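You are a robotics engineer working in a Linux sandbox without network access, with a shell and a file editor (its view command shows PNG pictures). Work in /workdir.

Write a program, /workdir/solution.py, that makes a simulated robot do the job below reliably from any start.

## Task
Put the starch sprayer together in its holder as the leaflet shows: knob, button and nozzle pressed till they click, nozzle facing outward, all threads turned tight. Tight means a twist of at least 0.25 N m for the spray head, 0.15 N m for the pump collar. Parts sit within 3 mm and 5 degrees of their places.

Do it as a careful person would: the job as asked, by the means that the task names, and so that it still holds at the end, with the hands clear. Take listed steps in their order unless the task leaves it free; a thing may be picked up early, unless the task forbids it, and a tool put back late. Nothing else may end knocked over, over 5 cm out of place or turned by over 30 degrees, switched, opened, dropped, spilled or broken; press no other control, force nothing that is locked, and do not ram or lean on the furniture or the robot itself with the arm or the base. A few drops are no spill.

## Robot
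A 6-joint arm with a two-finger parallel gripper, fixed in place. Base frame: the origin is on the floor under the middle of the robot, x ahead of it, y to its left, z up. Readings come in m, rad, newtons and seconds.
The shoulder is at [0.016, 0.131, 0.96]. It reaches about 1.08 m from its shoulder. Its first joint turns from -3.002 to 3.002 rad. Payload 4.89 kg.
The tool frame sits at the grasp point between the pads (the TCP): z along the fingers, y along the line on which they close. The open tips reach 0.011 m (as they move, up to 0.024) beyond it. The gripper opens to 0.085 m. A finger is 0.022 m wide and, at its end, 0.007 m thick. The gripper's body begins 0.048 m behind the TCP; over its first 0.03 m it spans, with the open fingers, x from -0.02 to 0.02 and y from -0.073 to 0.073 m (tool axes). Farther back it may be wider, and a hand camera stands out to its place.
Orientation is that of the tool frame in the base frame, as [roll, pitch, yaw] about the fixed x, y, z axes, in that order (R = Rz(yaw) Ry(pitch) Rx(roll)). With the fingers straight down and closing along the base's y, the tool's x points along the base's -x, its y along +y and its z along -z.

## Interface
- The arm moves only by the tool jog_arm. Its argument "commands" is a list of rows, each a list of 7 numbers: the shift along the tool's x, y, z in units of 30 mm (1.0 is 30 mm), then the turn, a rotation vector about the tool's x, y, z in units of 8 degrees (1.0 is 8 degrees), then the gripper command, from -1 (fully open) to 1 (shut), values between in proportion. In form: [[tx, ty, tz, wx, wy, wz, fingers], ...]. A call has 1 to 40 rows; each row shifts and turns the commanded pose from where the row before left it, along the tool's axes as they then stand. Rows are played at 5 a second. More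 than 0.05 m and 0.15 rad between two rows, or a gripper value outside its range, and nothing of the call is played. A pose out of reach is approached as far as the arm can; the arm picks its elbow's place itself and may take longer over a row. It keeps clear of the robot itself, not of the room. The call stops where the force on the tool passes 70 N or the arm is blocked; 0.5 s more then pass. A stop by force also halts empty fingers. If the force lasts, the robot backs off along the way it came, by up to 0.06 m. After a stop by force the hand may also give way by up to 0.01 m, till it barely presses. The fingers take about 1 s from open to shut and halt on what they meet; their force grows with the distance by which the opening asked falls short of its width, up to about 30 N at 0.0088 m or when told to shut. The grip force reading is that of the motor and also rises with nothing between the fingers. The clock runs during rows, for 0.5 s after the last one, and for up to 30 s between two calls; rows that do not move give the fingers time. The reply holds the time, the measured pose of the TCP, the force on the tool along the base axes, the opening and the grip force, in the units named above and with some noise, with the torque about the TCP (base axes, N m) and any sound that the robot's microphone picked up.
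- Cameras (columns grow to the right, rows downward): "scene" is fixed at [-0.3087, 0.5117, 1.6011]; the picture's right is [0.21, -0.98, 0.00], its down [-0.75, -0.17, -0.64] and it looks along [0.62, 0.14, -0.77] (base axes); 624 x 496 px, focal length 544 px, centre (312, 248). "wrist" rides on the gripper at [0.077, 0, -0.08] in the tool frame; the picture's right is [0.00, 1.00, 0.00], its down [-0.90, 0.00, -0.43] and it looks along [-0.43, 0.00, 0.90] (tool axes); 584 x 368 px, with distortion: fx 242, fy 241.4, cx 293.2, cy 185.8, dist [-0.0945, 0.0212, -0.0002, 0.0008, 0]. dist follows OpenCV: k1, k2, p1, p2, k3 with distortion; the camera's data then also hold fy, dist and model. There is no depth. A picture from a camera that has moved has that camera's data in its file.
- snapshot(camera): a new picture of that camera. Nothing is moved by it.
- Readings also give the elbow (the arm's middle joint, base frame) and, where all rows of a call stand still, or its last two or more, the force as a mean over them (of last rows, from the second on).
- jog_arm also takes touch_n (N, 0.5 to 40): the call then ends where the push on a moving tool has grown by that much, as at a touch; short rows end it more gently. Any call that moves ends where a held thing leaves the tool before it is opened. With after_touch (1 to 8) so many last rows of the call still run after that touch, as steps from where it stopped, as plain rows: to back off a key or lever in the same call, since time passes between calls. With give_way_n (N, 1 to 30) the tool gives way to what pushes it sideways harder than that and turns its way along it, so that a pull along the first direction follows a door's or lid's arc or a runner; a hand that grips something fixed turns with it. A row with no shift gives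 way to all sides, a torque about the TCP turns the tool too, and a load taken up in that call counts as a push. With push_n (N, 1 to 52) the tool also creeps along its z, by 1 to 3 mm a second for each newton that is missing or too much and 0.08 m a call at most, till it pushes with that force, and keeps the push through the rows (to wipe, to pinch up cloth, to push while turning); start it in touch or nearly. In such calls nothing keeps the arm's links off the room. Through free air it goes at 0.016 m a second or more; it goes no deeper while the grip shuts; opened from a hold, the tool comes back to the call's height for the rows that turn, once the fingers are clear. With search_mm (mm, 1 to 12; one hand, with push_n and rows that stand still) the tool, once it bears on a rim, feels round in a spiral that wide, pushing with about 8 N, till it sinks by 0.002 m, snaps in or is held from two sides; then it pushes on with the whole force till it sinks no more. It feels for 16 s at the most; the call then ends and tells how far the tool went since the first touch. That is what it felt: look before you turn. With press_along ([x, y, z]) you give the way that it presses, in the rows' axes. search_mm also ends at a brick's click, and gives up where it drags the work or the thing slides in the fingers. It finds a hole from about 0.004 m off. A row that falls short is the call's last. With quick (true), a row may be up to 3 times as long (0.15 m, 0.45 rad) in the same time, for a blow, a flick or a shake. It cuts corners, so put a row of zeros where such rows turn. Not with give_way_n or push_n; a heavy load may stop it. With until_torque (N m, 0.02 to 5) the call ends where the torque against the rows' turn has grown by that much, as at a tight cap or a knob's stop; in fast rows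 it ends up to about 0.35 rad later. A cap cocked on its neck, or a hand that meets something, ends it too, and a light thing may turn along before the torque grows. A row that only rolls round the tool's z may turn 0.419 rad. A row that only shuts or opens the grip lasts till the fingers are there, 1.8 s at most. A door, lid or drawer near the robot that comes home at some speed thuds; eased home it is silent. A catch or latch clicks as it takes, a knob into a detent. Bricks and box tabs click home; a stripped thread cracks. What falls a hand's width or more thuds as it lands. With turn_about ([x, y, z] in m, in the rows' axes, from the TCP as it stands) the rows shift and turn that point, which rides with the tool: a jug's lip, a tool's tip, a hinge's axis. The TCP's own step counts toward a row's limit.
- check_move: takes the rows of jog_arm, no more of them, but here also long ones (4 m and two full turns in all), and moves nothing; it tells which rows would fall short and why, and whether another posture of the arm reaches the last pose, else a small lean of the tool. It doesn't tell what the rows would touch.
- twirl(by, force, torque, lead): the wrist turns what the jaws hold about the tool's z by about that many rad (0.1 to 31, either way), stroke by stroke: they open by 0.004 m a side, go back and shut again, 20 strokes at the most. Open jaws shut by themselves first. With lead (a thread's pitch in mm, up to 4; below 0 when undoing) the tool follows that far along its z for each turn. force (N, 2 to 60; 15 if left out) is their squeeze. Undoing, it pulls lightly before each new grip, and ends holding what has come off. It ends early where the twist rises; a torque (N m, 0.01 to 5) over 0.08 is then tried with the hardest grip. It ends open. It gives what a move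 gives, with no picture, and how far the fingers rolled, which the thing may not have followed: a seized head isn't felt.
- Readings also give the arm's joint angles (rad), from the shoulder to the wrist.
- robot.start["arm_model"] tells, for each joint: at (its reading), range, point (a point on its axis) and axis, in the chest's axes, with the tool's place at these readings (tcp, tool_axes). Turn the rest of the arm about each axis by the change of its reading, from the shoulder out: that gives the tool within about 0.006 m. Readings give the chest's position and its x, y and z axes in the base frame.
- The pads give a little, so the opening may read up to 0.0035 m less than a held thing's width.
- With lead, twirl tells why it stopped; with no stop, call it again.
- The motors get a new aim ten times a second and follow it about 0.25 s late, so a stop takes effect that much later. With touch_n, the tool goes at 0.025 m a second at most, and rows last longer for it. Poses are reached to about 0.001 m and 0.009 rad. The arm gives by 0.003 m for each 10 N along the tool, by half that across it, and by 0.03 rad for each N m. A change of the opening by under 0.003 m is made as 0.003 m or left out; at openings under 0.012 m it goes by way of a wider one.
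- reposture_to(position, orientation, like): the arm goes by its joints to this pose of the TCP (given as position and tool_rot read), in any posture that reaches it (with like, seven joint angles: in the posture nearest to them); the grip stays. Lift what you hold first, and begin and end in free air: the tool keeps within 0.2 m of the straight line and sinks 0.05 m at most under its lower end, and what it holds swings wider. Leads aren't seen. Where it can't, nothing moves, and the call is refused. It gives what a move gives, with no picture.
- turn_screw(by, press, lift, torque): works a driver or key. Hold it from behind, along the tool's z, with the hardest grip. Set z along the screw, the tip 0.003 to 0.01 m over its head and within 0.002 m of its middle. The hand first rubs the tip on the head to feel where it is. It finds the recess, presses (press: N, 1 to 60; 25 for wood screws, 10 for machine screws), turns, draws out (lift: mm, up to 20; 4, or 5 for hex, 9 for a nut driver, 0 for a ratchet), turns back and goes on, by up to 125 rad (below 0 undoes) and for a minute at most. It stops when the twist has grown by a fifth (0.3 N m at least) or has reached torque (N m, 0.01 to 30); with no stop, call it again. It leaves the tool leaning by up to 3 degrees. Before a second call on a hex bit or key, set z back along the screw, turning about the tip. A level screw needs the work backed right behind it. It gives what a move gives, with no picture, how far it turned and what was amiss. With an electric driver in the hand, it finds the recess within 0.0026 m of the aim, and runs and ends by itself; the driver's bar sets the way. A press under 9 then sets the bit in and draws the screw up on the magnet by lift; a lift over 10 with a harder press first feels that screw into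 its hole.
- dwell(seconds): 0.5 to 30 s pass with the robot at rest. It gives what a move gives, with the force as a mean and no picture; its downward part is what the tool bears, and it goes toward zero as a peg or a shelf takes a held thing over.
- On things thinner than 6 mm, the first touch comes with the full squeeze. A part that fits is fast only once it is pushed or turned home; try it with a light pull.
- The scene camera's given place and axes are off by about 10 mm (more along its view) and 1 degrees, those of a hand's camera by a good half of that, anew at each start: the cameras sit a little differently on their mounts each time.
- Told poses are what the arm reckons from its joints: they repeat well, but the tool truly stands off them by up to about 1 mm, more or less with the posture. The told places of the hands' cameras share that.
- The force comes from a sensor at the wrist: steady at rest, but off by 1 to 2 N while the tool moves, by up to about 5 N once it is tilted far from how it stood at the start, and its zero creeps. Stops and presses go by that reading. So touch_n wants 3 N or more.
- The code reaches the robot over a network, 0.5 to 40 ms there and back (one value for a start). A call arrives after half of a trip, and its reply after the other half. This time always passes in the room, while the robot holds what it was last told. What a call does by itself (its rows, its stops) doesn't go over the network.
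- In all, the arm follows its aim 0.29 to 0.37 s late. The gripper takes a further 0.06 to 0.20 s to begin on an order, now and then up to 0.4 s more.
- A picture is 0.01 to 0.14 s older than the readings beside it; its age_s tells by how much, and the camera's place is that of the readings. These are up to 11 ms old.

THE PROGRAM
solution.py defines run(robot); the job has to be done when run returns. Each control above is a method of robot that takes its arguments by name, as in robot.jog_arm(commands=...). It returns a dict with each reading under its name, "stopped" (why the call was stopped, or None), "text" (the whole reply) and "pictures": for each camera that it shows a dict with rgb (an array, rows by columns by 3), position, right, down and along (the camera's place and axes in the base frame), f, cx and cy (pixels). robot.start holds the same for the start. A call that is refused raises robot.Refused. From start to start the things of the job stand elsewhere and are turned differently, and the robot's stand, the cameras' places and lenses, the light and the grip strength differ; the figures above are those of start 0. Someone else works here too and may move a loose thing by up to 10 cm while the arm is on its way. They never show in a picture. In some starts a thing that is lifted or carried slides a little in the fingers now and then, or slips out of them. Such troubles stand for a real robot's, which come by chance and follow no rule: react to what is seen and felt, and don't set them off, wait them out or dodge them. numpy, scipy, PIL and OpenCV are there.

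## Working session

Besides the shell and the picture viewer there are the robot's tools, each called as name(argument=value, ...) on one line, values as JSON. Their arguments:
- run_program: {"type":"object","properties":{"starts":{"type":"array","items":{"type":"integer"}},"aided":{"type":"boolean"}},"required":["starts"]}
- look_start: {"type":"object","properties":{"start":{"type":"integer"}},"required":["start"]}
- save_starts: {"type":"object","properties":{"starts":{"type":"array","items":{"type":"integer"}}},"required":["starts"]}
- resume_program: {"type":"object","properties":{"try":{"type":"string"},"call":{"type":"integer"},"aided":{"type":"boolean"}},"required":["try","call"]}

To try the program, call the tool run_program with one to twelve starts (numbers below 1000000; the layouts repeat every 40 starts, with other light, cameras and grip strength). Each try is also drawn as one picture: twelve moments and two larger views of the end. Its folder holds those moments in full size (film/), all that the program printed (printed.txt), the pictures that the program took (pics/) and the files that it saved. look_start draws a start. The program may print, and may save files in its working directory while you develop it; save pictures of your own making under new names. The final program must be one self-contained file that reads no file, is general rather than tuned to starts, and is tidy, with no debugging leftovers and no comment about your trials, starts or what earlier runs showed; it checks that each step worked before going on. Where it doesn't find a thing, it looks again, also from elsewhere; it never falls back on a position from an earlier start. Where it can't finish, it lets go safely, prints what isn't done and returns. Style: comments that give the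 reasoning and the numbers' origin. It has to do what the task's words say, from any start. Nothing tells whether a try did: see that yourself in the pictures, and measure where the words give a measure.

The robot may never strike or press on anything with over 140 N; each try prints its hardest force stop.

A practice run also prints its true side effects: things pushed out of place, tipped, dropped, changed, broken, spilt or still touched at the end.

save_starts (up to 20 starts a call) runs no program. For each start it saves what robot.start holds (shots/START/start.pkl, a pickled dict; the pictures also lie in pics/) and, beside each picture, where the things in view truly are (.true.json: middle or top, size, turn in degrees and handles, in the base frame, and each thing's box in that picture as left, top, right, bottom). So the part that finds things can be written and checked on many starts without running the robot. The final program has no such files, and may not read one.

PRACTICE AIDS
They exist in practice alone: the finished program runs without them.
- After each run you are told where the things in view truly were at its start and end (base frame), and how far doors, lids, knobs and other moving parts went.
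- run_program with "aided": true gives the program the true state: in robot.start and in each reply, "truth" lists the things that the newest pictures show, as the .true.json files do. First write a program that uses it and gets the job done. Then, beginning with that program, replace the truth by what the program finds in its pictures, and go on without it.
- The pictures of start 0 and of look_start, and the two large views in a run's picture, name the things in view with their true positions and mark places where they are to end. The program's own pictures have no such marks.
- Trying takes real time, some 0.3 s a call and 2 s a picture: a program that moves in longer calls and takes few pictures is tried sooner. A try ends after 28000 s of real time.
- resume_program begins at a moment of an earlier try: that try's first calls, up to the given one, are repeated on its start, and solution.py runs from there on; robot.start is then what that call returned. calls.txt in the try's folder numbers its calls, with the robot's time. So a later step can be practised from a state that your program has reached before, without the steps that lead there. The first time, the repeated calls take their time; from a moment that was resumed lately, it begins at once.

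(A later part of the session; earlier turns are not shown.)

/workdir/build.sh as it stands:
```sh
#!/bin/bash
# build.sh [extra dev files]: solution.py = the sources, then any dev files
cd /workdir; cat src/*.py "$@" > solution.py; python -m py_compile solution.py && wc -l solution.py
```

```bash
cd /workdir; cat src/60_cell.py
```

```text
# ---------------------------------------------------------------- looking and moving about

def standing(x, y, z, towards, tilt=0):
    """Tool pose with the fingers down and the camera towards that bearing; a positive tilt lowers the camera."""
    return pose((x, y, z), towards * DEG * UP) @ DOWN @ about("y", -tilt * DEG)


# Together the high views show every corner of the bench past the rack and the bottle. The low ones, with their
# slant, pin the camera's mount down.
HIGH_VIEWS = [standing(*v) for v in ((0, -170, 250, -90), (-40, 40, 250, -90), (110, 100, 230, 0, -18),
                                     (120, -90, 240, -20, -5), (-150, -60, 240, -170, 10), (-110, 110, 250, 160, -10))]
LOW_VIEWS = [standing(*v) for v in ((-50, -30, 165, -150, -25), (0, 30, 175, -90, 25), (10, -40, 170, -60, -25))]
HOME = standing(-40, -20, 280, -90)  # the fingertips 80 mm over the finished sprayer
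OVER_ALL = 125  # clears the tallest loose part (114 mm), wherever it may stand
PLAUSIBLE = 0.2  # for edge support times colour support; clutter seldom gets nearly half of both right


class Cell:
    """What is known of the bench, and the ways to look at it and move over it."""

    def __init__(self, robot):
        self.robot, self.arm = robot, Arm(robot)
        self.mount, self.gain = HERE, 1.0  # the hand camera's true seat, and its white balance
        # Till the leaflet is found, the arm keeps off the whole back of the bench.
        self.places = {FIXTURE: HERE, BOTTLE: HERE, ROOM: HERE, LEAFLET: pose((20, 170, 0))}
        self.done = []  # the parts that are fitted
        self.unsure = set()  # parts that may lie any way up
        # Where to look first for a part: where it was taken from or was going, and for the plunger in the rack.
        self.likeliest = {part: [] for part in PARTS}
        self.likeliest[PLUNGER] = [stood(hole.at, PLUNGER.stands) for hole in RACK_HOLES]
        self.refuted = {part: [] for part in PARTS}  # places that a closer look did not bear out
        self.views = []  # since anything last changed on the bench
        self.held, self.grip, self.width = None, HERE, 0.0  # the part in the hand, its pose there, the opening on it
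        self.wary = False  # the arm has run into something that is not in the model
        self.random = np.random.default_rng(0)

    def things(self, *but):
        return [(shape, T) for shape, T in self.places.items() if shape not in but]

    def loose(self):
        return [part for part in PARTS if part not in self.done and part is not self.held]

    # -- moving

    @property
    def pace(self):
        """Millimetres a row in free air; a load goes gently, so as not to be flung if it comes loose."""
        return 25.0 if self.held else FAST_SHIFT

    def route(self, goal):
        """Stops on a clear way to the goal: straight up, across, and straight down. Empty if there is none."""
        arm, start, things = self.arm, self.arm.tool, self.things()
        load = carry(self.grip, self.held.skin) if self.held else np.zeros((0, 3))
        reach = np.vstack([hand_balls(arm.opening)[0], load])
        hang = max(T[2, 3] - carry(T, reach)[:, 2].min() for T in (start, goal))
        ends = arm.gap(np.array([start, goal]), arm.opening, things, load)
        if ends[1] == OUT_OF_REACH:
            return []
        least = min(4, *ends) - 1  # 3 mm covers the models' error, unless an end of the way is tighter than that

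        # A loose part may have been moved, so the hand stays over the tallest. The lower a load is carried, the
        # less it bounces if it falls; the plunger stays in its rack till it is its turn.
        floor = 22 + max((p.high[2] for p in self.loose() if p is not PLUNGER), default=0) if self.held else OVER_ALL

        def cost(stops):
            """One for each 10 mm, and more where a load is high or the way passes within 15 mm of something."""
            poses = np.concatenate([arm.between(a, b, 10, 0.08) for a, b in zip([start] + stops, stops)])
            gaps = arm.gap(poses, arm.opening, things, load)
            rise = (poses[:, 2, 3] - hang - floor).clip(min=0) / 30 * bool(self.held)
            return np.sum(1 + rise + (15 - gaps).clip(min=0) ** 2 / 10) + 1e6 * (gaps.min() < least)

        def plain():
            for height in hang + np.array([floor, floor + 45, 160, 205, 255]):
                a, b = (raised(T, max(0, height - T[2, 3])) for T in (start, goal))
                across = pose(b[:3, 3] - a[:3, 3])
                yield from ([a, *via, b, goal] for via in ([], [across @ a], [inverse(across) @ b], [HOME]))
                if self.held and height < hang + 160 and a[2, 3] < goal[2, 3] - 20:
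                    yield from staying_low(a)

        def staying_low(a):  # round the bottle if need be, and rising only near the goal
            for short, bearing in zip(*grid((70, 100, 130), np.arange(0, 360, 45) * DEG)):
                near = pose(short * about("z", bearing)[:3, 0]) @ goal
                low = raised(near, a[2, 3] - near[2, 3])
                half = (a + low)[:3, 3] / 2 * (1, 1, 0)
                wide = pose(unit(half) * max(length(half), 190) - low[:3, 3] * (1, 1, 0)) @ low
                yield from ([a, *via, low, near, goal] for via in ([], [wide]))

        def roundabout():  # near the end of its reach the arm can rise only by drawing in
            inward = unit(carry(inverse(arm.bench), SHOULDER[None])[0] * (1, 1, 0))
            for k in range(80):
                a, b = (pose(self.random.choice([0, 40, 90]) * inward + self.random.uniform(0, 180) * UP) @ T
                        for T in (start, goal))
                via = standing(*self.random.uniform((-200, -300, OVER_ALL + hang, -180, -40), (150, 80, 380, 180, 40)))
                yield [a, via, b, goal]

        for ways in (plain, roundabout):
            options = list(ways())
            costs = [cost(stops) for stops in options]
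            if min(costs) < 1e6:
                return options[np.argmin(costs)]
        return []

    def slipped(self):
        """Raises if the jaws have closed in on where the held part was."""
        if self.held and self.arm.opening < self.width - 0.5 * SQUEEZE:
            part, self.held = self.held, None
            self.lose(part)
            self.arm.note(self.robot.dwell(seconds=3))  # till it has stopped rolling
            self.views = []
            raise Trouble(f"the {part.name} left the fingers")

    def move(self, goal, step=FAST_SHIFT, **options):
        """Straight to the goal. False if a touch that was asked for ended the move."""
        guard = {"touch_n": 15} if self.wary else {}  # three times what the force reading may drift
        for _ in range(4):
            arrived = self.arm.line(goal, step, **{**guard, **options})
            if "held thing" in self.arm.stopped:  # it may only have slid: see whether the jaws close in
                self.arm.shift((0, 0, 0), rest=4)
                self.slipped()
                continue
            self.slipped()
            if arrived or "touch_n" in options:
                return arrived
            self.wary = True
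            break
        raise Trouble(f"the arm stopped: {self.arm.stopped}")

    def visit(self, goal):
        """Goes to the goal by a clear way. False if there is none."""
        stops = self.route(goal)
        for stop in stops:
            if length((stop - self.arm.tool)[:3, 3]) <= 2 and angle_between(stop, self.arm.tool) <= 1.5 * DEG:
                continue  # it is there already, as nearly as the arm reaches a pose
            if stop is goal:
                self.descend(stop)
            else:
                self.move(stop, self.pace)
        return bool(stops)

    def descend(self, goal):
        """Straight to the goal. It goes slowly and ready to stop at a touch from where the hand passes near
        something, and wherever it sinks with a load or down among the loose parts."""
        start = self.arm.tool
        poses = self.arm.between(start, goal, 5, 0.08)
        safe = self.arm.gap(poses, self.arm.opening, self.things()) > 12
        if goal[2, 3] < start[2, 3] - 10:
            safe &= (poses[:, 2, 3] - tip_reach(self.arm.opening) > OVER_ALL) & (self.held is None)
        quick = np.cumprod(safe).sum()
        if quick:
            self.move(poses[quick - 1], self.pace)
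        if quick < len(poses) and not self.move(goal, 5, touch_n=10):
            self.move(start, 10)
            raise Trouble("the hand touched something on its way down")

    def travel(self, goal):
        if not self.visit(goal):
            raise Trouble("no clear way for the arm")

    # -- looking

    def picture(self):
        self.arm.shift((0, 0, 0), rest=1)  # a picture may be 0.14 s older than the pose told with it
        return self.robot.snapshot(camera="wrist")["pictures"]["wrist"], self.arm.told, self.arm.opening

    def view(self, picture, told, opening):
        back = inverse(self.arm.bench)
        return View(picture, back @ camera_pose(picture) @ self.mount, back @ told, opening, self.gain)

    def look(self):
        return self.view(*self.picture())

    def keep(self, views):
        self.views = (self.views + views)[-18:]  # each takes up to 9 MB

    def tour(self, poses, margin):
        """Pictures from those of the poses that the arm can take."""
        roomy = self.arm.gap(np.array(poses), self.arm.opening, self.things()) > margin
        return [self.picture() for T, fine in zip(poses, roomy) if fine and self.visit(T)]

    def anywhere(self, count):
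        """Further places to look from, spread over the bench."""
        low, high = (-330, -300, 150, -180, -30), (200, 130, 280, 180, 40)
        return [standing(*self.random.uniform(low, high)) for _ in range(count)]

    def look_closely(self, points, count, *but):
        """Views of the points from near by, past everything else and from well different sides."""
        arm, centre = self.arm, (points.min(0) + points.max(0)) / 2
        arm.jaws(WIDEST)
        spots = np.array([(25, 0, 40), (35, 65, 40), (35, -65, 40), (15, 0, 80), (25, 90, 80), (25, -90, 80),
                          (10, 0, 140), (10, 110, 160), (10, -110, 160)])  # in the tool frame, clear of the fingers
        turns = np.array([standing(0, 0, 0, towards, tilt) for towards in range(0, 360, 20) for tilt in (-25, 0, 25)])
        poses = (pose(centre) @ turns[:, None] @ pose(-spots)).reshape(-1, 4, 4)
        for opening, margin in ((WIDEST, 12), (WIDEST / 2, 5), (0, 5)):  # the jaws may be shut from there
            poses = poses[arm.gap(poses, opening, self.things()) > margin]
        eyes = carry(poses, LENS_AT[None])[:, 0]
        points = self.random.choice(points, 12)
        hidden = np.any([shape.hides(T, np.tile(points, (len(eyes), 1)), np.repeat(eyes, 12, 0))
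                         for shape, T in self.things(*but)], 0).reshape(-1, 12).mean(1)
        size = np.ptp(points, axis=0).max()
        # From 125 mm a pixel is half a millimetre. Views 55 degrees apart tell depth about as well as width.
        cost = 8 * hidden + np.abs(length(eyes - centre) - max(125, 1.4 * size)) / 50
        views = []
        while len(views) < count and cost.min(initial=np.inf) < np.inf:
            k = np.argmin(cost + 0.4 * np.abs(arm.joints(poses) - arm.joints(arm.tool)).sum(1))
            cost[k] = np.inf
            if self.visit(poses[k]):
                views.append(self.look())
                apart = np.arccos(np.clip(unit(eyes - centre) @ unit(eyes[k] - centre), -1, 1))
                cost += 6 * ramp(apart, 55 * DEG, 0)
        if not views:
            raise Trouble("no place to look from")
        self.keep(views)
        return views

    # -- the bench

    def find_the_bench(self):
        """Places the bench frame by the scene camera, and then more nearly by the hand camera."""
        arm, picture = self.arm, self.robot.start["pictures"]["scene"]
        for _ in range(4):
            support, bench = find_bench(View(picture, camera_pose(picture)), 1100, 180, TABLE)
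            if support > 0.5:  # clutter can mimic up to 0.4 of the edges
                break
            # The arm may be in the way. Towards its own stand and upward it meets nothing.
            out = arm.told[:3, 3] * (1, 1, 0)
            arm.shift(40 * UP - unit(out) * np.clip(length(out) - 380, 0, 120) + 70 * np.cross(UP, unit(out)))
            picture = self.robot.snapshot(camera="scene")["pictures"]["scene"]
        else:
            raise Trouble("the holder is not in view")
        arm.bench = bench
        # The scene camera may be 70 mm out, so the hand turns only once it is well away from the wall.
        arm.shift(HOME[:3, 3] - arm.tool[:3, 3])
        arm.jaws(WIDEST)
        for T in (HOME, along("y", -60) @ HOME, along("x", -60) @ HOME):
            self.move(T)
            support, bench = find_bench(self.look(), 120, 10, 0)
            if support > 0.45:
                arm.bench = arm.bench @ bench
                return
        raise Trouble("the holder is not where the scene camera showed it")

    def calibrate(self):
        """Finds the hand camera's seat and the bench frame to about 0.5 mm, the light's cast and the leaflet."""
        pictures = self.tour(HIGH_VIEWS, 20)
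        for more in (LOW_VIEWS, self.anywhere(6), self.anywhere(6)):
            self.mount = calibrate([picture for picture, _, _ in pictures])
            for again in (False, True):  # the first fit makes it safe to go lower for more pictures
                views = [self.view(*p) for p in pictures]
                T = find_nearby(LANDMARKS, views, *[np.arange(-24, 25, 3.0)] * 2, np.arange(-3, 3.1, 1.5), 12)
                T, seat = fit_mount(LANDMARKS, T, views, [(BOTTLE, T)], (5, 4, 3, 2, 1.5, 1, 0.7, 0.7))
                support = edge_support(LANDMARKS, T, views, [(BOTTLE, T)])[0]
                self.mount, self.arm.bench = self.mount @ seat, self.arm.bench @ stood(T, T[2, 3])
                if not again:
                    pictures += self.tour(more, 12)
            if support > 0.6:  # most edges then lie within a pixel of the model's
                break
        else:
            raise Trouble("the hand camera's pictures do not agree")
        self.gain = white_balance(views[:6])
        self.views = [self.view(*p) for p in pictures]
        self.places[LEAFLET] = find_leaflet(self.views, self.things(LEAFLET, ROOM))

    # -- the parts

    def quality(self, part, T, views):
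        """Edge support times colour support. Grey says nothing on a grey table, so there the edges count twice."""
        things = self.things(part)
        edges = edge_support(part, T, views, things)[0]
        return edges * (edges if part.colour == "grey" else colour_support(part, T, views, things))

    def can_rest(self, part, T):
        """A part neither floats nor sinks into things, except into the holes that are made for it."""
        if lean(T) < 20 * DEG and any(length((T - other)[:2, 3]) < 15 for other in self.likeliest[part]):
            return True
        return abs(clearance(carry(T, part.skin), 0, self.things(part))) < 5

    def best_of(self, part, guesses, views):
        """The best of the fits from these guesses: its quality and its pose. One that accounts for more edges, like
        a cap seen from its open side, counts for more, and upright gets the benefit of doubt."""
        def merit(found):
            quality, T = found
            count = edge_support(part, T, views, self.things(part))[1]
            return quality * count ** 0.25 * (1.1 if lean(T) < 10 * DEG else 1)

        fits = [self.settled(part, T, views) for T in guesses]
        return max(((self.quality(part, T, views) * self.can_rest(part, T), T) for T in fits), key=merit)

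    def settled(self, part, T, views):
        """The pose fitted to the views. If that stands on the bench or on the part's stand, it does so exactly."""
        things = self.things(part)
        if len(views) > 1:
            T = fit(part, T, views, things, (3, 3, 3, 8, 8, 8))
        if part is RING and lean(T) > 90 * DEG:  # it is the same either way up
            T = T @ pose(2 * RING.middle) @ DOWN
        for height in {0, part.stands}:
            if lean(T) < 9 * DEG and abs(T[2, 3] - height) < 2.5:
                return fit(part, stood(T, height), views, things, (3, 3, 0.01, 0.01, 0.01, 8), (3, 2, 1.5, 1, 1, 0.7))
        return T if len(views) > 1 else fit(part, T, views, things, (1, 1, 0.3, 1, 1, 2))

    def search(self, part, upright):
        """Looks for the part in the views so far, first where it is likeliest, and notes a plausible place."""
        # One that has fallen may lie on the bench, the holder, the rack or the sprayer.
        heights = [part.stands + 0.8 * part.high[2]] if upright else [5, 13, 25, 40, 82, 95, 125, 160]
        things = self.things(part)

        def judged(guesses):
            quality, T = self.best_of(part, guesses, self.views)
            middle = carry(T, part.middle[None])[0]
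            return quality * 0.6 ** sum(length(middle - other) < 20 for other in self.refuted[part]), T

        found = [judged([T]) for T in self.likeliest[part]]
        for spot in likely_spots(part, self.views, things, heights, 8 if part.colour in ("black", "grey") else 3):
            if any(quality > 2 * PLAUSIBLE for quality, _ in found):
                break
            guess = pose_at(part, spot, self.views, things, upright)
            found.append(judged(other_ways(part, guess, self.views, not upright)))
        quality, T = best(found)
        if quality > (1.2 if upright else 0.6) * PLAUSIBLE:  # a closer look follows on any find
            self.places[part] = T

    def take_stock(self, needed, upright=False):
        """Checks all loose parts from above and looks for those that have gone; for the needed ones, again and
        again from other places. With `upright`, they are first sought standing as they were laid out."""
        for attempt in range(4):
            if attempt or len(self.views) < 5:
                self.arm.jaws(WIDEST)
                self.keep([self.view(*p) for p in self.tour(self.anywhere(6) if attempt else HIGH_VIEWS, 12)])
            for part in self.loose():
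                if part in self.places and self.gone(part, self.views):
                    self.lose(part)
            # The plainest parts first: once known, they no longer mislead the search for the others.
            for standing_only in (True, False) if upright else (False,):
                for part in (TUBE, HEAD, KNOB, RING, COLLAR, NOZZLE, BUTTON, BARREL, PLUNGER):
                    if part in self.loose() and part not in self.places:
                        self.search(part, standing_only)
            if all(part in self.places for part in needed):
                return

    def lose(self, part):
        """Forgets where the part is, and which way up."""
        self.places.pop(part, None)
        self.unsure.add(part)

    def gone(self, part, views):
        """Whether the views show the part's place well, but not the part."""
        T, things = self.places[part], self.things(part)
        views = [v for v in views if v.sees(carry(T, part.flesh), things).mean() > 0.5]
        return bool(views) and self.quality(part, self.settled(part, T, views), views) < 0.7 * PLAUSIBLE

    def track_bottle(self, views):
        """The bottle has play in its holder. Follows it, with what is fitted, by its rim or by the head."""
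        anchor, shape = (HEAD, HEAD) if HEAD in self.done else (BOTTLE, RIM)
        was = self.places[anchor]
        T = fit(shape, was, views, self.things(anchor), (2, 2, 1, 0.3, 0.3, 3 * (anchor is HEAD) + 0.01))
        for thing in [BOTTLE] + self.done:
            self.places[thing] = T @ inverse(was) @ self.places[thing]

    def inspect(self, part):
        """Measures the part's pose from close by; raises if it is not there."""
        if part not in self.places:
            self.take_stock([part])
            if part not in self.places:
                raise Lost(f"the {part.name} is nowhere to be seen")
        T = self.places[part]
        points = carry(T, part.skin)
        on_bottle = points[:, 2].max() > 110 and np.hypot(*T[:2, 3]) < 80  # up at its neck, within the head's span
        if on_bottle:
            points = points[points[:, 2] > points[:, 2].max() - 25]  # the rest may be sunk in it
        views = self.look_closely(points, 3 if part in self.unsure else 2, part)
        if on_bottle:
            self.track_bottle(views)
        unsure = part in self.unsure
        quality, T = self.best_of(part, other_ways(part, T, views, unsure), views)
        quality *= 1 if unsure else 1.5  # just as it was expected, less evidence will do
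        if unsure or quality < 2 * PLAUSIBLE:
            other = pose_at(part, points.mean(0), views, self.things(part), False)
            found = self.best_of(part, other_ways(part, other, views, True) + ([T] if unsure else []), views)
            quality, T = found if unsure else best([(quality, T), found])
        if quality < PLAUSIBLE * (0.7 if part.colour == "grey" else 1):  # grey on grey shows fewer of its edges
            self.refuted[part].append(carry(self.places[part], part.middle[None])[0])
            self.views = views  # the older ones may show it where it no longer is
            self.lose(part)
            raise Trouble(f"the {part.name} is not where it was thought to be")
        self.places[part] = T
        self.unsure.discard(part)
```

```bash
cd /workdir; ./build.sh; awk 'length>120' solution.py; grep -n -i -E "start[0-9 ]|trial|run [0-9]|debug|open\(|pickle" solution.py; python -m pyflakes solution.py 2>&1 | head; md5sum solution.py; cp -r src tmp/src_run042; free -m
```

```text
1973 solution.py
1108:        start = self.arm.tool
1525:    # A rolling part goes half as fast as the tips, so they start as far behind its back as they can.
python3.13: No module named pyflakes
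24d322d383a28ade9930829496cf8a9f  solution.py
               total        used        free      shared  buff/cache   available
Mem:            3984         371        3370          13         485        3613
Swap:              0           0           0
```

run_program(starts=[720,721,722,723,724,725,726,727,728,729])

```text
start 720: the program ran to its end; ended at 908 s after 497 calls; force stops 0; side effects: none; picture: runs/042_start720/film.png
truly, at the start (base frame, m): dip tube middle [0.217, 0.594, 0.791], turned -116.0 degrees; sealing ring middle [0.305, 0.675, 0.756], turned 0.0 degrees; pump barrel middle [0.14, 0.903, 0.785], turned 106.0 degrees; pump plunger middle [0.045, 0.88, 0.8], turned 0.0 degrees; spray head middle [0.256, 0.886, 0.765], turned -10.0 degrees; pump collar middle [0.39, 0.767, 0.749], turned 13.0 degrees; pump knob middle [0.41, 0.641, 0.75], turned -19.0 degrees; thumb button middle [0.112, 0.564, 0.749], turned -69.0 degrees; spray nozzle middle [0.325, 0.787, 0.75], turned 32.0 degrees; starch bottle middle [0.195, 0.76, 0.803], turned 0.0 degrees
truly, at the end (base frame, m): spray head middle [0.189, 0.76, 0.867], turned 2.0 degrees; pump collar middle [0.195, 0.76, 0.889], turned 12.0 degrees; pump knob middle [0.196, 0.76, 0.919], turned -4.0 degrees; thumb button middle [0.145, 0.759, 0.87], turned -68.0 degrees; spray nozzle middle [0.254, 0.762, 0.883], turned 1.0 degrees; starch bottle middle [0.195, 0.76, 0.803], turned 1.0 degrees; blue plug middle [-0.08, 0.826, 0.746], turned 0.0 degrees; leaflet middle [0.188, 1.061, 0.873], turned 2.0 degrees; brown plug middle [-0.146, 0.826, 0.746], turned 0.0 degrees; brown lead middle [-0.18, 0.753, 0.743]
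the dip tube is fitted
the sealing ring is fitted
the spray head is fitted
the pump barrel is fitted
the pump plunger is fitted
the pump collar is fitted
the pump knob is fitted
the thumb button is fitted
the spray nozzle is fitted
the sprayer is put together

start 721: the program ran to its end; ended at 909 s after 493 calls; force stops 0; side effects: none; picture: runs/042_start721/film.png
truly, at the start (base frame, m): dip tube middle [0.22, 0.853, 0.791], turned 45.0 degrees; sealing ring middle [0.405, 0.625, 0.756], turned 0.0 degrees; pump barrel middle [0.257, 0.583, 0.785], turned -96.0 degrees; pump plunger middle [0.145, 0.83, 0.8], turned 0.0 degrees; spray head middle [0.42, 0.835, 0.765], turned 171.0 degrees; pump collar middle [0.308, 0.852, 0.749], turned 180.0 degrees; pump knob middle [0.335, 0.596, 0.75], turned -44.0 degrees; thumb button middle [0.44, 0.54, 0.749], turned -156.0 degrees; spray nozzle middle [0.182, 0.564, 0.75], turned -82.0 degrees
truly, at the end (base frame, m): spray head middle [0.29, 0.711, 0.867], turned 0.0 degrees; pump collar middle [0.295, 0.71, 0.889], turned 170.0 degrees; pump knob middle [0.295, 0.711, 0.919], turned -30.0 degrees; thumb button middle [0.245, 0.711, 0.87], turned -66.0 degrees; spray nozzle middle [0.355, 0.71, 0.883], turned -1.0 degrees; starch bottle middle [0.295, 0.71, 0.803], turned 0.0 degrees; blue plug middle [0.02, 0.776, 0.746], turned 0.0 degrees; leaflet middle [0.315, 1.029, 0.873], turned 0.0 degrees; brown plug middle [-0.046, 0.776, 0.746], turned 0.0 degrees; brown lead middle [-0.08, 0.703, 0.743]
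the dip tube is fitted
the sealing ring is fitted
the spray head is fitted
the pump barrel is fitted
the pump plunger is fitted
the pump collar is fitted
the pump knob is fitted
the thumb button is fitted
the spray nozzle is fitted
the sprayer is put together

start 722: the program ran to its end; ended at 926 s after 493 calls; force stops 0; side effects: none; picture: runs/042_start722/film.png
truly, at the start (base frame, m): dip tube middle [0.327, 0.737, 0.791], turned 86.0 degrees; sealing ring middle [0.355, 0.629, 0.756], turned 2.0 degrees; pump barrel middle [0.251, 0.604, 0.785], turned -55.0 degrees; pump plunger middle [0.095, 0.83, 0.8], turned 0.0 degrees; spray head middle [0.263, 0.843, 0.765], turned 18.0 degrees; pump collar middle [0.456, 0.704, 0.749], turned -3.0 degrees; pump knob middle [0.38, 0.547, 0.75], turned -62.0 degrees; thumb button middle [0.084, 0.635, 0.749], turned -50.0 degrees; spray nozzle middle [0.182, 0.579, 0.75], turned 3.0 degrees; brown lead middle [-0.13, 0.703, 0.743]; yellow lead middle [-0.255, 0.704, 0.743]; brown plug middle [-0.164, 0.776, 0.746], turned 0.0 degrees; yellow plug middle [-0.221, 0.776, 0.746], turned 0.0 degrees; brown plug middle [-0.096, 0.776, 0.746], turned 0.0 degrees; yellow plug middle [-0.289, 0.776, 0.746], turned 0.0 degrees; blue plug middle [-0.03, 0.776, 0.746], turned 0.0 degrees
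truly, at the end (base frame, m): spray head middle [0.24, 0.711, 0.867], turned 1.0 degrees; pump collar middle [0.246, 0.711, 0.889], turned -3.0 degrees; pump knob middle [0.246, 0.711, 0.919], turned -48.0 degrees; thumb button middle [0.196, 0.71, 0.87], turned -125.0 degrees; spray nozzle middle [0.306, 0.711, 0.883], turned 0.0 degrees; starch bottle middle [0.246, 0.711, 0.803], turned 0.0 degrees; blue plug middle [-0.03, 0.776, 0.746], turned 0.0 degrees; leaflet middle [0.265, 1.029, 0.873], turned 0.0 degrees; brown plug middle [-0.096, 0.776, 0.746], turned 0.0 degrees; brown lead middle [-0.13, 0.703, 0.743]
the dip tube is fitted
the sealing ring is fitted
the spray head is fitted
the pump barrel is fitted
the pump plunger is fitted
the pump collar is fitted
the pump knob is fitted
the thumb button is fitted
the spray nozzle is fitted
the sprayer is put together

start 723: the program ran to its end; ended at 1127 s after 622 calls; force stops 0; side effects: none; picture: runs/042_start723/film.png
truly, at the start (base frame, m): dip tube middle [0.378, 0.427, 0.791], turned -111.0 degrees; sealing ring middle [0.587, 0.227, 0.756], turned -45.0 degrees; pump barrel middle [0.648, 0.282, 0.785], turned 56.0 degrees; pump plunger middle [0.548, 0.555, 0.8], turned -45.0 degrees; spray head middle [0.667, 0.452, 0.765], turned -150.0 degrees; pump collar middle [0.464, 0.151, 0.749], turned -66.0 degrees; pump knob middle [0.719, 0.294, 0.75], turned -162.0 degrees; thumb button middle [0.697, 0.127, 0.749], turned 96.0 degrees; spray nozzle middle [0.837, 0.294, 0.75], turned 40.0 degrees; starch bottle middle [0.569, 0.364, 0.803], turned -45.0 degrees
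truly, at the end (base frame, m): spray head middle [0.565, 0.369, 0.867], turned -47.0 degrees; pump collar middle [0.569, 0.365, 0.889], turned -69.0 degrees; pump knob middle [0.569, 0.365, 0.919], turned -148.0 degrees; thumb button middle [0.535, 0.402, 0.87], turned 110.0 degrees; spray nozzle middle [0.61, 0.321, 0.883], turned -48.0 degrees; starch bottle middle [0.569, 0.365, 0.803], turned -44.0 degrees; blue plug middle [0.421, 0.605, 0.746], turned -45.0 degrees; leaflet middle [0.808, 0.576, 0.873], turned -45.0 degrees; brown plug middle [0.374, 0.652, 0.746], turned -45.0 degrees; brown lead middle [0.299, 0.625, 0.743]
the dip tube is fitted
as it sits in the hand, the sealing ring can't be put there
the sealing ring is not where it was thought to be
the sealing ring is fitted
the spray head is fitted
the pump barrel is fitted
the pump plunger is fitted
the pump collar is fitted
the pump knob is fitted
the thumb button is fitted
moving the spray nozzle to a free spot
the spray nozzle is fitted
the sprayer is put together

start 724: the program ran to its end; ended at 1246 s after 685 calls; force stops 0; side effects: none; picture: runs/042_start724/film.png
truly, at the start (base frame, m): dip tube middle [0.406, 0.432, 0.791], turned -123.0 degrees; sealing ring middle [0.505, 0.575, 0.756], turned 0.0 degrees; pump barrel middle [0.198, 0.677, 0.785], turned -145.0 degrees; pump plunger middle [0.245, 0.78, 0.8], turned 0.0 degrees; spray head middle [0.513, 0.693, 0.765], turned 85.0 degrees; pump collar middle [0.333, 0.777, 0.749], turned 100.0 degrees; pump knob middle [0.626, 0.619, 0.75], turned -131.0 degrees; thumb button middle [0.308, 0.629, 0.749], turned -55.0 degrees; spray nozzle middle [0.435, 0.548, 0.75], turned -179.0 degrees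; brown lead middle [0.02, 0.653, 0.743]; blue plug middle [0.12, 0.726, 0.746], turned 0.0 degrees; brown plug middle [0.054, 0.726, 0.746], turned 0.0 degrees; yellow lead middle [-0.105, 0.654, 0.743]; brown plug middle [-0.014, 0.726, 0.746], turned 0.0 degrees; yellow plug middle [-0.071, 0.726, 0.746], turned 0.0 degrees; starch bottle middle [0.395, 0.66, 0.803], turned 0.0 degrees
truly, at the end (base frame, m): spray head middle [0.389, 0.66, 0.867], turned 1.0 degrees; pump collar middle [0.395, 0.661, 0.889], turned 71.0 degrees; pump knob middle [0.395, 0.661, 0.919], turned -116.0 degrees; thumb button middle [0.345, 0.659, 0.87], turned -28.0 degrees; spray nozzle middle [0.455, 0.662, 0.883], turned 1.0 degrees; starch bottle middle [0.395, 0.661, 0.803], turned 0.0 degrees; blue plug middle [0.12, 0.726, 0.746], turned 0.0 degrees; leaflet middle [0.403, 0.968, 0.873], turned -3.0 degrees; brown plug middle [0.054, 0.726, 0.746], turned 0.0 degrees; brown lead middle [0.02, 0.653, 0.743]
the dip tube is fitted
the sealing ring lies on the rim
the sealing ring is fitted
moving the thumb button to a free spot
the spray head left the fingers
the spray head left the fingers
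moving the spray head to a free spot
the spray head is fitted
the pump barrel is fitted
the pump plunger is fitted
the pump collar is fitted
the pump knob is fitted
the thumb button is fitted
the spray nozzle is fitted
the sprayer is put together

start 725: the program ran to its end; ended at 1029 s after 556 calls; force stops 0; side effects: none; picture: runs/042_start725/film.png
truly, at the start (base frame, m): dip tube middle [0.546, 0.63, 0.791], turned -50.0 degrees; sealing ring middle [0.622, 0.262, 0.756], turned -45.0 degrees; pump barrel middle [0.345, 0.496, 0.785], turned -98.0 degrees; pump plunger middle [0.583, 0.59, 0.8], turned -45.0 degrees; spray head middle [0.714, 0.503, 0.765], turned -56.0 degrees; pump collar middle [0.824, 0.232, 0.749], turned 174.0 degrees; pump knob middle [0.501, 0.188, 0.75], turned -40.0 degrees; spray nozzle middle [0.489, 0.31, 0.75], turned -141.0 degrees; brown lead middle [0.335, 0.66, 0.743]; blue plug middle [0.457, 0.64, 0.746], turned -45.0 degrees; brown plug middle [0.41, 0.687, 0.746], turned -45.0 degrees; brown plug middle [0.362, 0.735, 0.746], turned -45.0 degrees; starch bottle middle [0.605, 0.4, 0.803], turned -45.0 degrees; yellow plug middle [0.322, 0.775, 0.746], turned -45.0 degrees; yellow lead middle [0.246, 0.749, 0.743]; yellow plug middle [0.273, 0.824, 0.746], turned -45.0 degrees
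truly, at the end (base frame, m): spray head middle [0.601, 0.403, 0.867], turned -44.0 degrees; pump collar middle [0.605, 0.399, 0.889], turned 174.0 degrees; pump knob middle [0.604, 0.398, 0.919], turned -30.0 degrees; thumb button middle [0.569, 0.434, 0.87], turned 64.0 degrees; spray nozzle middle [0.648, 0.357, 0.883], turned -45.0 degrees; starch bottle middle [0.605, 0.399, 0.803], turned -45.0 degrees; blue plug middle [0.457, 0.64, 0.746], turned -45.0 degrees; leaflet middle [0.844, 0.611, 0.873], turned -45.0 degrees; brown plug middle [0.41, 0.687, 0.746], turned -45.0 degrees; brown lead middle [0.335, 0.66, 0.743]
the dip tube is fitted
the sealing ring is fitted
the spray head is fitted
the pump barrel is fitted
the pump plunger is fitted
the pump collar is fitted
the pump knob is fitted
the thumb button is not where it was thought to be
the thumb button is fitted
the spray nozzle is fitted
the sprayer is put together

start 726: the program ran to its end; ended at 931 s after 492 calls; force stops 0; side effects: none; picture: runs/042_start726/film.png
truly, at the start (base frame, m): dip tube middle [0.391, 0.3, 0.791], turned -102.0 degrees; sealing ring middle [0.66, 0.161, 0.756], turned -44.0 degrees; pump barrel middle [0.435, 0.467, 0.785], turned -7.0 degrees; pump plunger middle [0.619, 0.484, 0.8], turned -45.0 degrees; spray head middle [0.801, 0.298, 0.765], turned 104.0 degrees; pump collar middle [0.583, 0.094, 0.749], turned 0.0 degrees; pump knob middle [0.739, 0.199, 0.75], turned 31.0 degrees; thumb button middle [0.556, 0.231, 0.749], turned -64.0 degrees; spray nozzle middle [0.778, 0.159, 0.75], turned -166.0 degrees; brown lead middle [0.37, 0.554, 0.743]; yellow lead middle [0.282, 0.643, 0.743]; brown plug middle [0.397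, 0.629, 0.746], turned -45.0 degrees; yellow plug middle [0.357, 0.669, 0.746], turned -45.0 degrees; brown plug middle [0.445, 0.581, 0.746], turned -45.0 degrees; yellow plug middle [0.309, 0.718, 0.746], turned -45.0 degrees
truly, at the end (base frame, m): spray head middle [0.636, 0.297, 0.867], turned -45.0 degrees; pump collar middle [0.64, 0.294, 0.889], turned 5.0 degrees; pump knob middle [0.641, 0.293, 0.919], turned 45.0 degrees; thumb button middle [0.605, 0.329, 0.87], turned -64.0 degrees; spray nozzle middle [0.682, 0.251, 0.883], turned -45.0 degrees; starch bottle middle [0.64, 0.294, 0.803], turned -44.0 degrees; blue plug middle [0.492, 0.534, 0.746], turned -45.0 degrees; leaflet middle [0.84, 0.524, 0.873], turned -46.0 degrees; brown plug middle [0.445, 0.581, 0.746], turned -45.0 degrees; brown lead middle [0.37, 0.554, 0.743]
the dip tube is fitted
the sealing ring is fitted
the spray head is fitted
the pump barrel is fitted
the pump plunger is fitted
the pump collar is fitted
the pump knob is fitted
the thumb button is fitted
the spray nozzle is fitted
the sprayer is put together

start 727: the program ran to its end; ended at 895 s after 491 calls; force stops 0; side effects: none; picture: runs/042_start727/film.png
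truly, at the start (base frame, m): dip tube middle [0.194, 0.481, 0.791], turned -64.0 degrees; sealing ring middle [0.405, 0.575, 0.756], turned 0.0 degrees; pump barrel middle [0.048, 0.576, 0.785], turned -177.0 degrees; pump plunger middle [0.145, 0.78, 0.8], turned 0.0 degrees; spray head middle [0.328, 0.792, 0.765], turned -4.0 degrees; pump collar middle [0.434, 0.712, 0.749], turned 100.0 degrees; pump knob middle [0.522, 0.766, 0.75], turned 35.0 degrees; thumb button middle [0.488, 0.617, 0.749], turned 127.0 degrees; spray nozzle middle [0.28, 0.45, 0.75], turned -4.0 degrees
truly, at the end (base frame, m): spray head middle [0.289, 0.66, 0.867], turned 3.0 degrees; pump collar middle [0.295, 0.66, 0.889], turned 108.0 degrees; pump knob middle [0.294, 0.661, 0.919], turned 35.0 degrees; thumb button middle [0.245, 0.657, 0.87], turned 81.0 degrees; spray nozzle middle [0.354, 0.663, 0.883], turned 2.0 degrees; starch bottle middle [0.295, 0.66, 0.803], turned 1.0 degrees; blue plug middle [0.02, 0.726, 0.746], turned 0.0 degrees; leaflet middle [0.346, 0.964, 0.873], turned 3.0 degrees; brown plug middle [-0.046, 0.726, 0.746], turned 0.0 degrees; brown lead middle [-0.08, 0.653, 0.743]
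the dip tube is fitted
the sealing ring is fitted
the spray head is fitted
the pump barrel is fitted
the pump plunger is fitted
the pump collar is fitted
the pump knob is fitted
the thumb button is fitted
the spray nozzle is fitted
the sprayer is put together

start 728: the program ran to its end; ended at 938 s after 525 calls; force stops 0; side effects: none; picture: runs/042_start728/film.png
truly, at the start (base frame, m): dip tube middle [0.392, 0.801, 0.791], turned 129.0 degrees; sealing ring middle [0.305, 0.625, 0.756], turned 0.0 degrees; pump barrel middle [-0.003, 0.786, 0.785], turned 82.0 degrees; pump plunger middle [0.045, 0.83, 0.8], turned 0.0 degrees; spray head middle [0.165, 0.844, 0.765], turned -161.0 degrees; pump collar middle [0.317, 0.821, 0.749], turned 90.0 degrees; pump knob middle [0.139, 0.49, 0.75], turned -106.0 degrees; thumb button middle [0.101, 0.685, 0.749], turned 52.0 degrees; spray nozzle middle [0.223, 0.602, 0.75], turned 13.0 degrees; starch bottle middle [0.195, 0.71, 0.803], turned 0.0 degrees
truly, at the end (base frame, m): spray head middle [0.19, 0.71, 0.867], turned 1.0 degrees; pump collar middle [0.195, 0.71, 0.889], turned 78.0 degrees; pump knob middle [0.196, 0.711, 0.919], turned -106.0 degrees; thumb button middle [0.145, 0.709, 0.87], turned -4.0 degrees; spray nozzle middle [0.255, 0.711, 0.883], turned 2.0 degrees; starch bottle middle [0.195, 0.71, 0.803], turned 1.0 degrees; blue plug middle [-0.08, 0.776, 0.746], turned 0.0 degrees; leaflet middle [0.215, 1.029, 0.873], turned 0.0 degrees; brown plug middle [-0.146, 0.776, 0.746], turned 0.0 degrees; brown lead middle [-0.18, 0.703, 0.743]
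the dip tube is fitted
the sealing ring is fitted
moving the thumb button to a free spot
the spray head is fitted
the pump barrel is fitted
the pump plunger is fitted
the pump collar is fitted
the pump knob is fitted
the thumb button is fitted
the spray nozzle is fitted
the sprayer is put together

start 729: the program ran to its end; ended at 910 s after 487 calls; force stops 0; side effects: none; picture: runs/042_start729/film.png
truly, at the start (base frame, m): dip tube middle [0.049, 0.857, 0.791], turned -177.0 degrees; sealing ring middle [0.355, 0.625, 0.756], turned 0.0 degrees; pump barrel middle [0.273, 0.836, 0.785], turned -53.0 degrees; pump plunger middle [0.095, 0.83, 0.8], turned 0.0 degrees; spray head middle [0.39, 0.767, 0.765], turned -7.0 degrees; pump collar middle [0.187, 0.816, 0.749], turned -1.0 degrees; pump knob middle [0.309, 0.52, 0.75], turned 72.0 degrees; thumb button middle [0.195, 0.886, 0.749], turned -37.0 degrees; spray nozzle middle [0.144, 0.604, 0.75], turned 128.0 degrees
truly, at the end (base frame, m): spray head middle [0.24, 0.711, 0.867], turned 0.0 degrees; pump collar middle [0.245, 0.711, 0.889], turned -15.0 degrees; pump knob middle [0.246, 0.711, 0.919], turned 84.0 degrees; thumb button middle [0.195, 0.711, 0.87], turned -24.0 degrees; spray nozzle middle [0.305, 0.71, 0.883], turned 0.0 degrees; starch bottle middle [0.245, 0.711, 0.803], turned 0.0 degrees; blue plug middle [-0.03, 0.776, 0.746], turned 0.0 degrees; leaflet middle [0.265, 1.029, 0.873], turned 0.0 degrees; brown plug middle [-0.096, 0.776, 0.746], turned 0.0 degrees; brown lead middle [-0.13, 0.703, 0.743]
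the dip tube is fitted
the sealing ring is fitted
the spray head is fitted
the pump barrel is fitted
the pump plunger is fitted
the pump collar is fitted
the pump knob is fitted
the thumb button is fitted
the spray nozzle is fitted
the sprayer is put together
```

View /workdir/runs/042_start724/film.png

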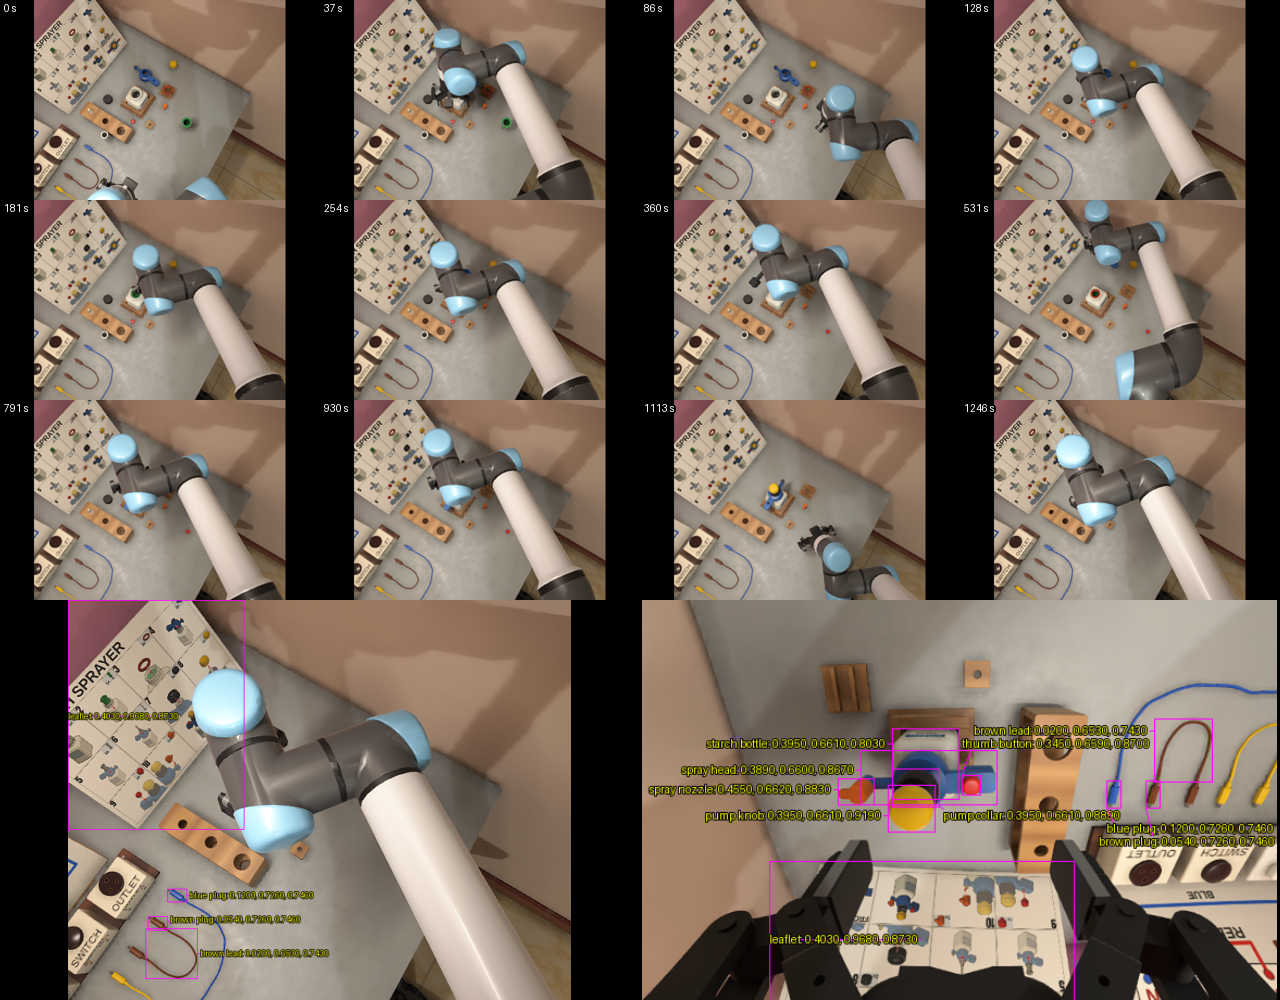

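```bash
cd /workdir; ls runs/042_start724; ls runs/042_start724/film; grep -n -i -E "twirl" runs/042_start72*/calls.txt | cut -c1-260 | head -30
```

```text
calls.txt
film
film.png
pics
printed.txt
solution.py
00_0s.png
01_37s.png
02_86s.png
03_128s.png
04_181s.png
05_254s.png
06_360s.png
07_531s.png
08_791s.png
09_930s.png
10_1113s.png
11_1246s.png
runs/042_start720/calls.txt:188:188 348.7 s twirl
runs/042_start720/calls.txt:338:338 660.8 s twirl
runs/042_start721/calls.txt:190:190 367.6 s twirl
runs/042_start721/calls.txt:336:336 664.5 s twirl
runs/042_start722/calls.txt:186:186 370.1 s twirl
runs/042_start722/calls.txt:335:335 671.8 s twirl
runs/042_start723/calls.txt:280:280 495.8 s twirl
runs/042_start723/calls.txt:431:431 821.6 s twirl
runs/042_start724/calls.txt:383:383 712.0 s twirl
runs/042_start724/calls.txt:526:526 1004.4 s twirl
runs/042_start725/calls.txt:186:186 362.1 s twirl
runs/042_start725/calls.txt:332:332 669.0 s twirl
runs/042_start726/calls.txt:186:186 361.4 s twirl
runs/042_start726/calls.txt:338:338 691.5 s twirl
runs/042_start727/calls.txt:183:183 353.2 s twirl
runs/042_start727/calls.txt:332:332 654.1 s twirl
runs/042_start728/calls.txt:219:219 418.4 s twirl
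runs/042_start728/calls.txt:361:361 706.3 s twirl
runs/042_start729/calls.txt:185:185 353.0 s twirl
runs/042_start729/calls.txt:332:332 672.2 s twirl
```

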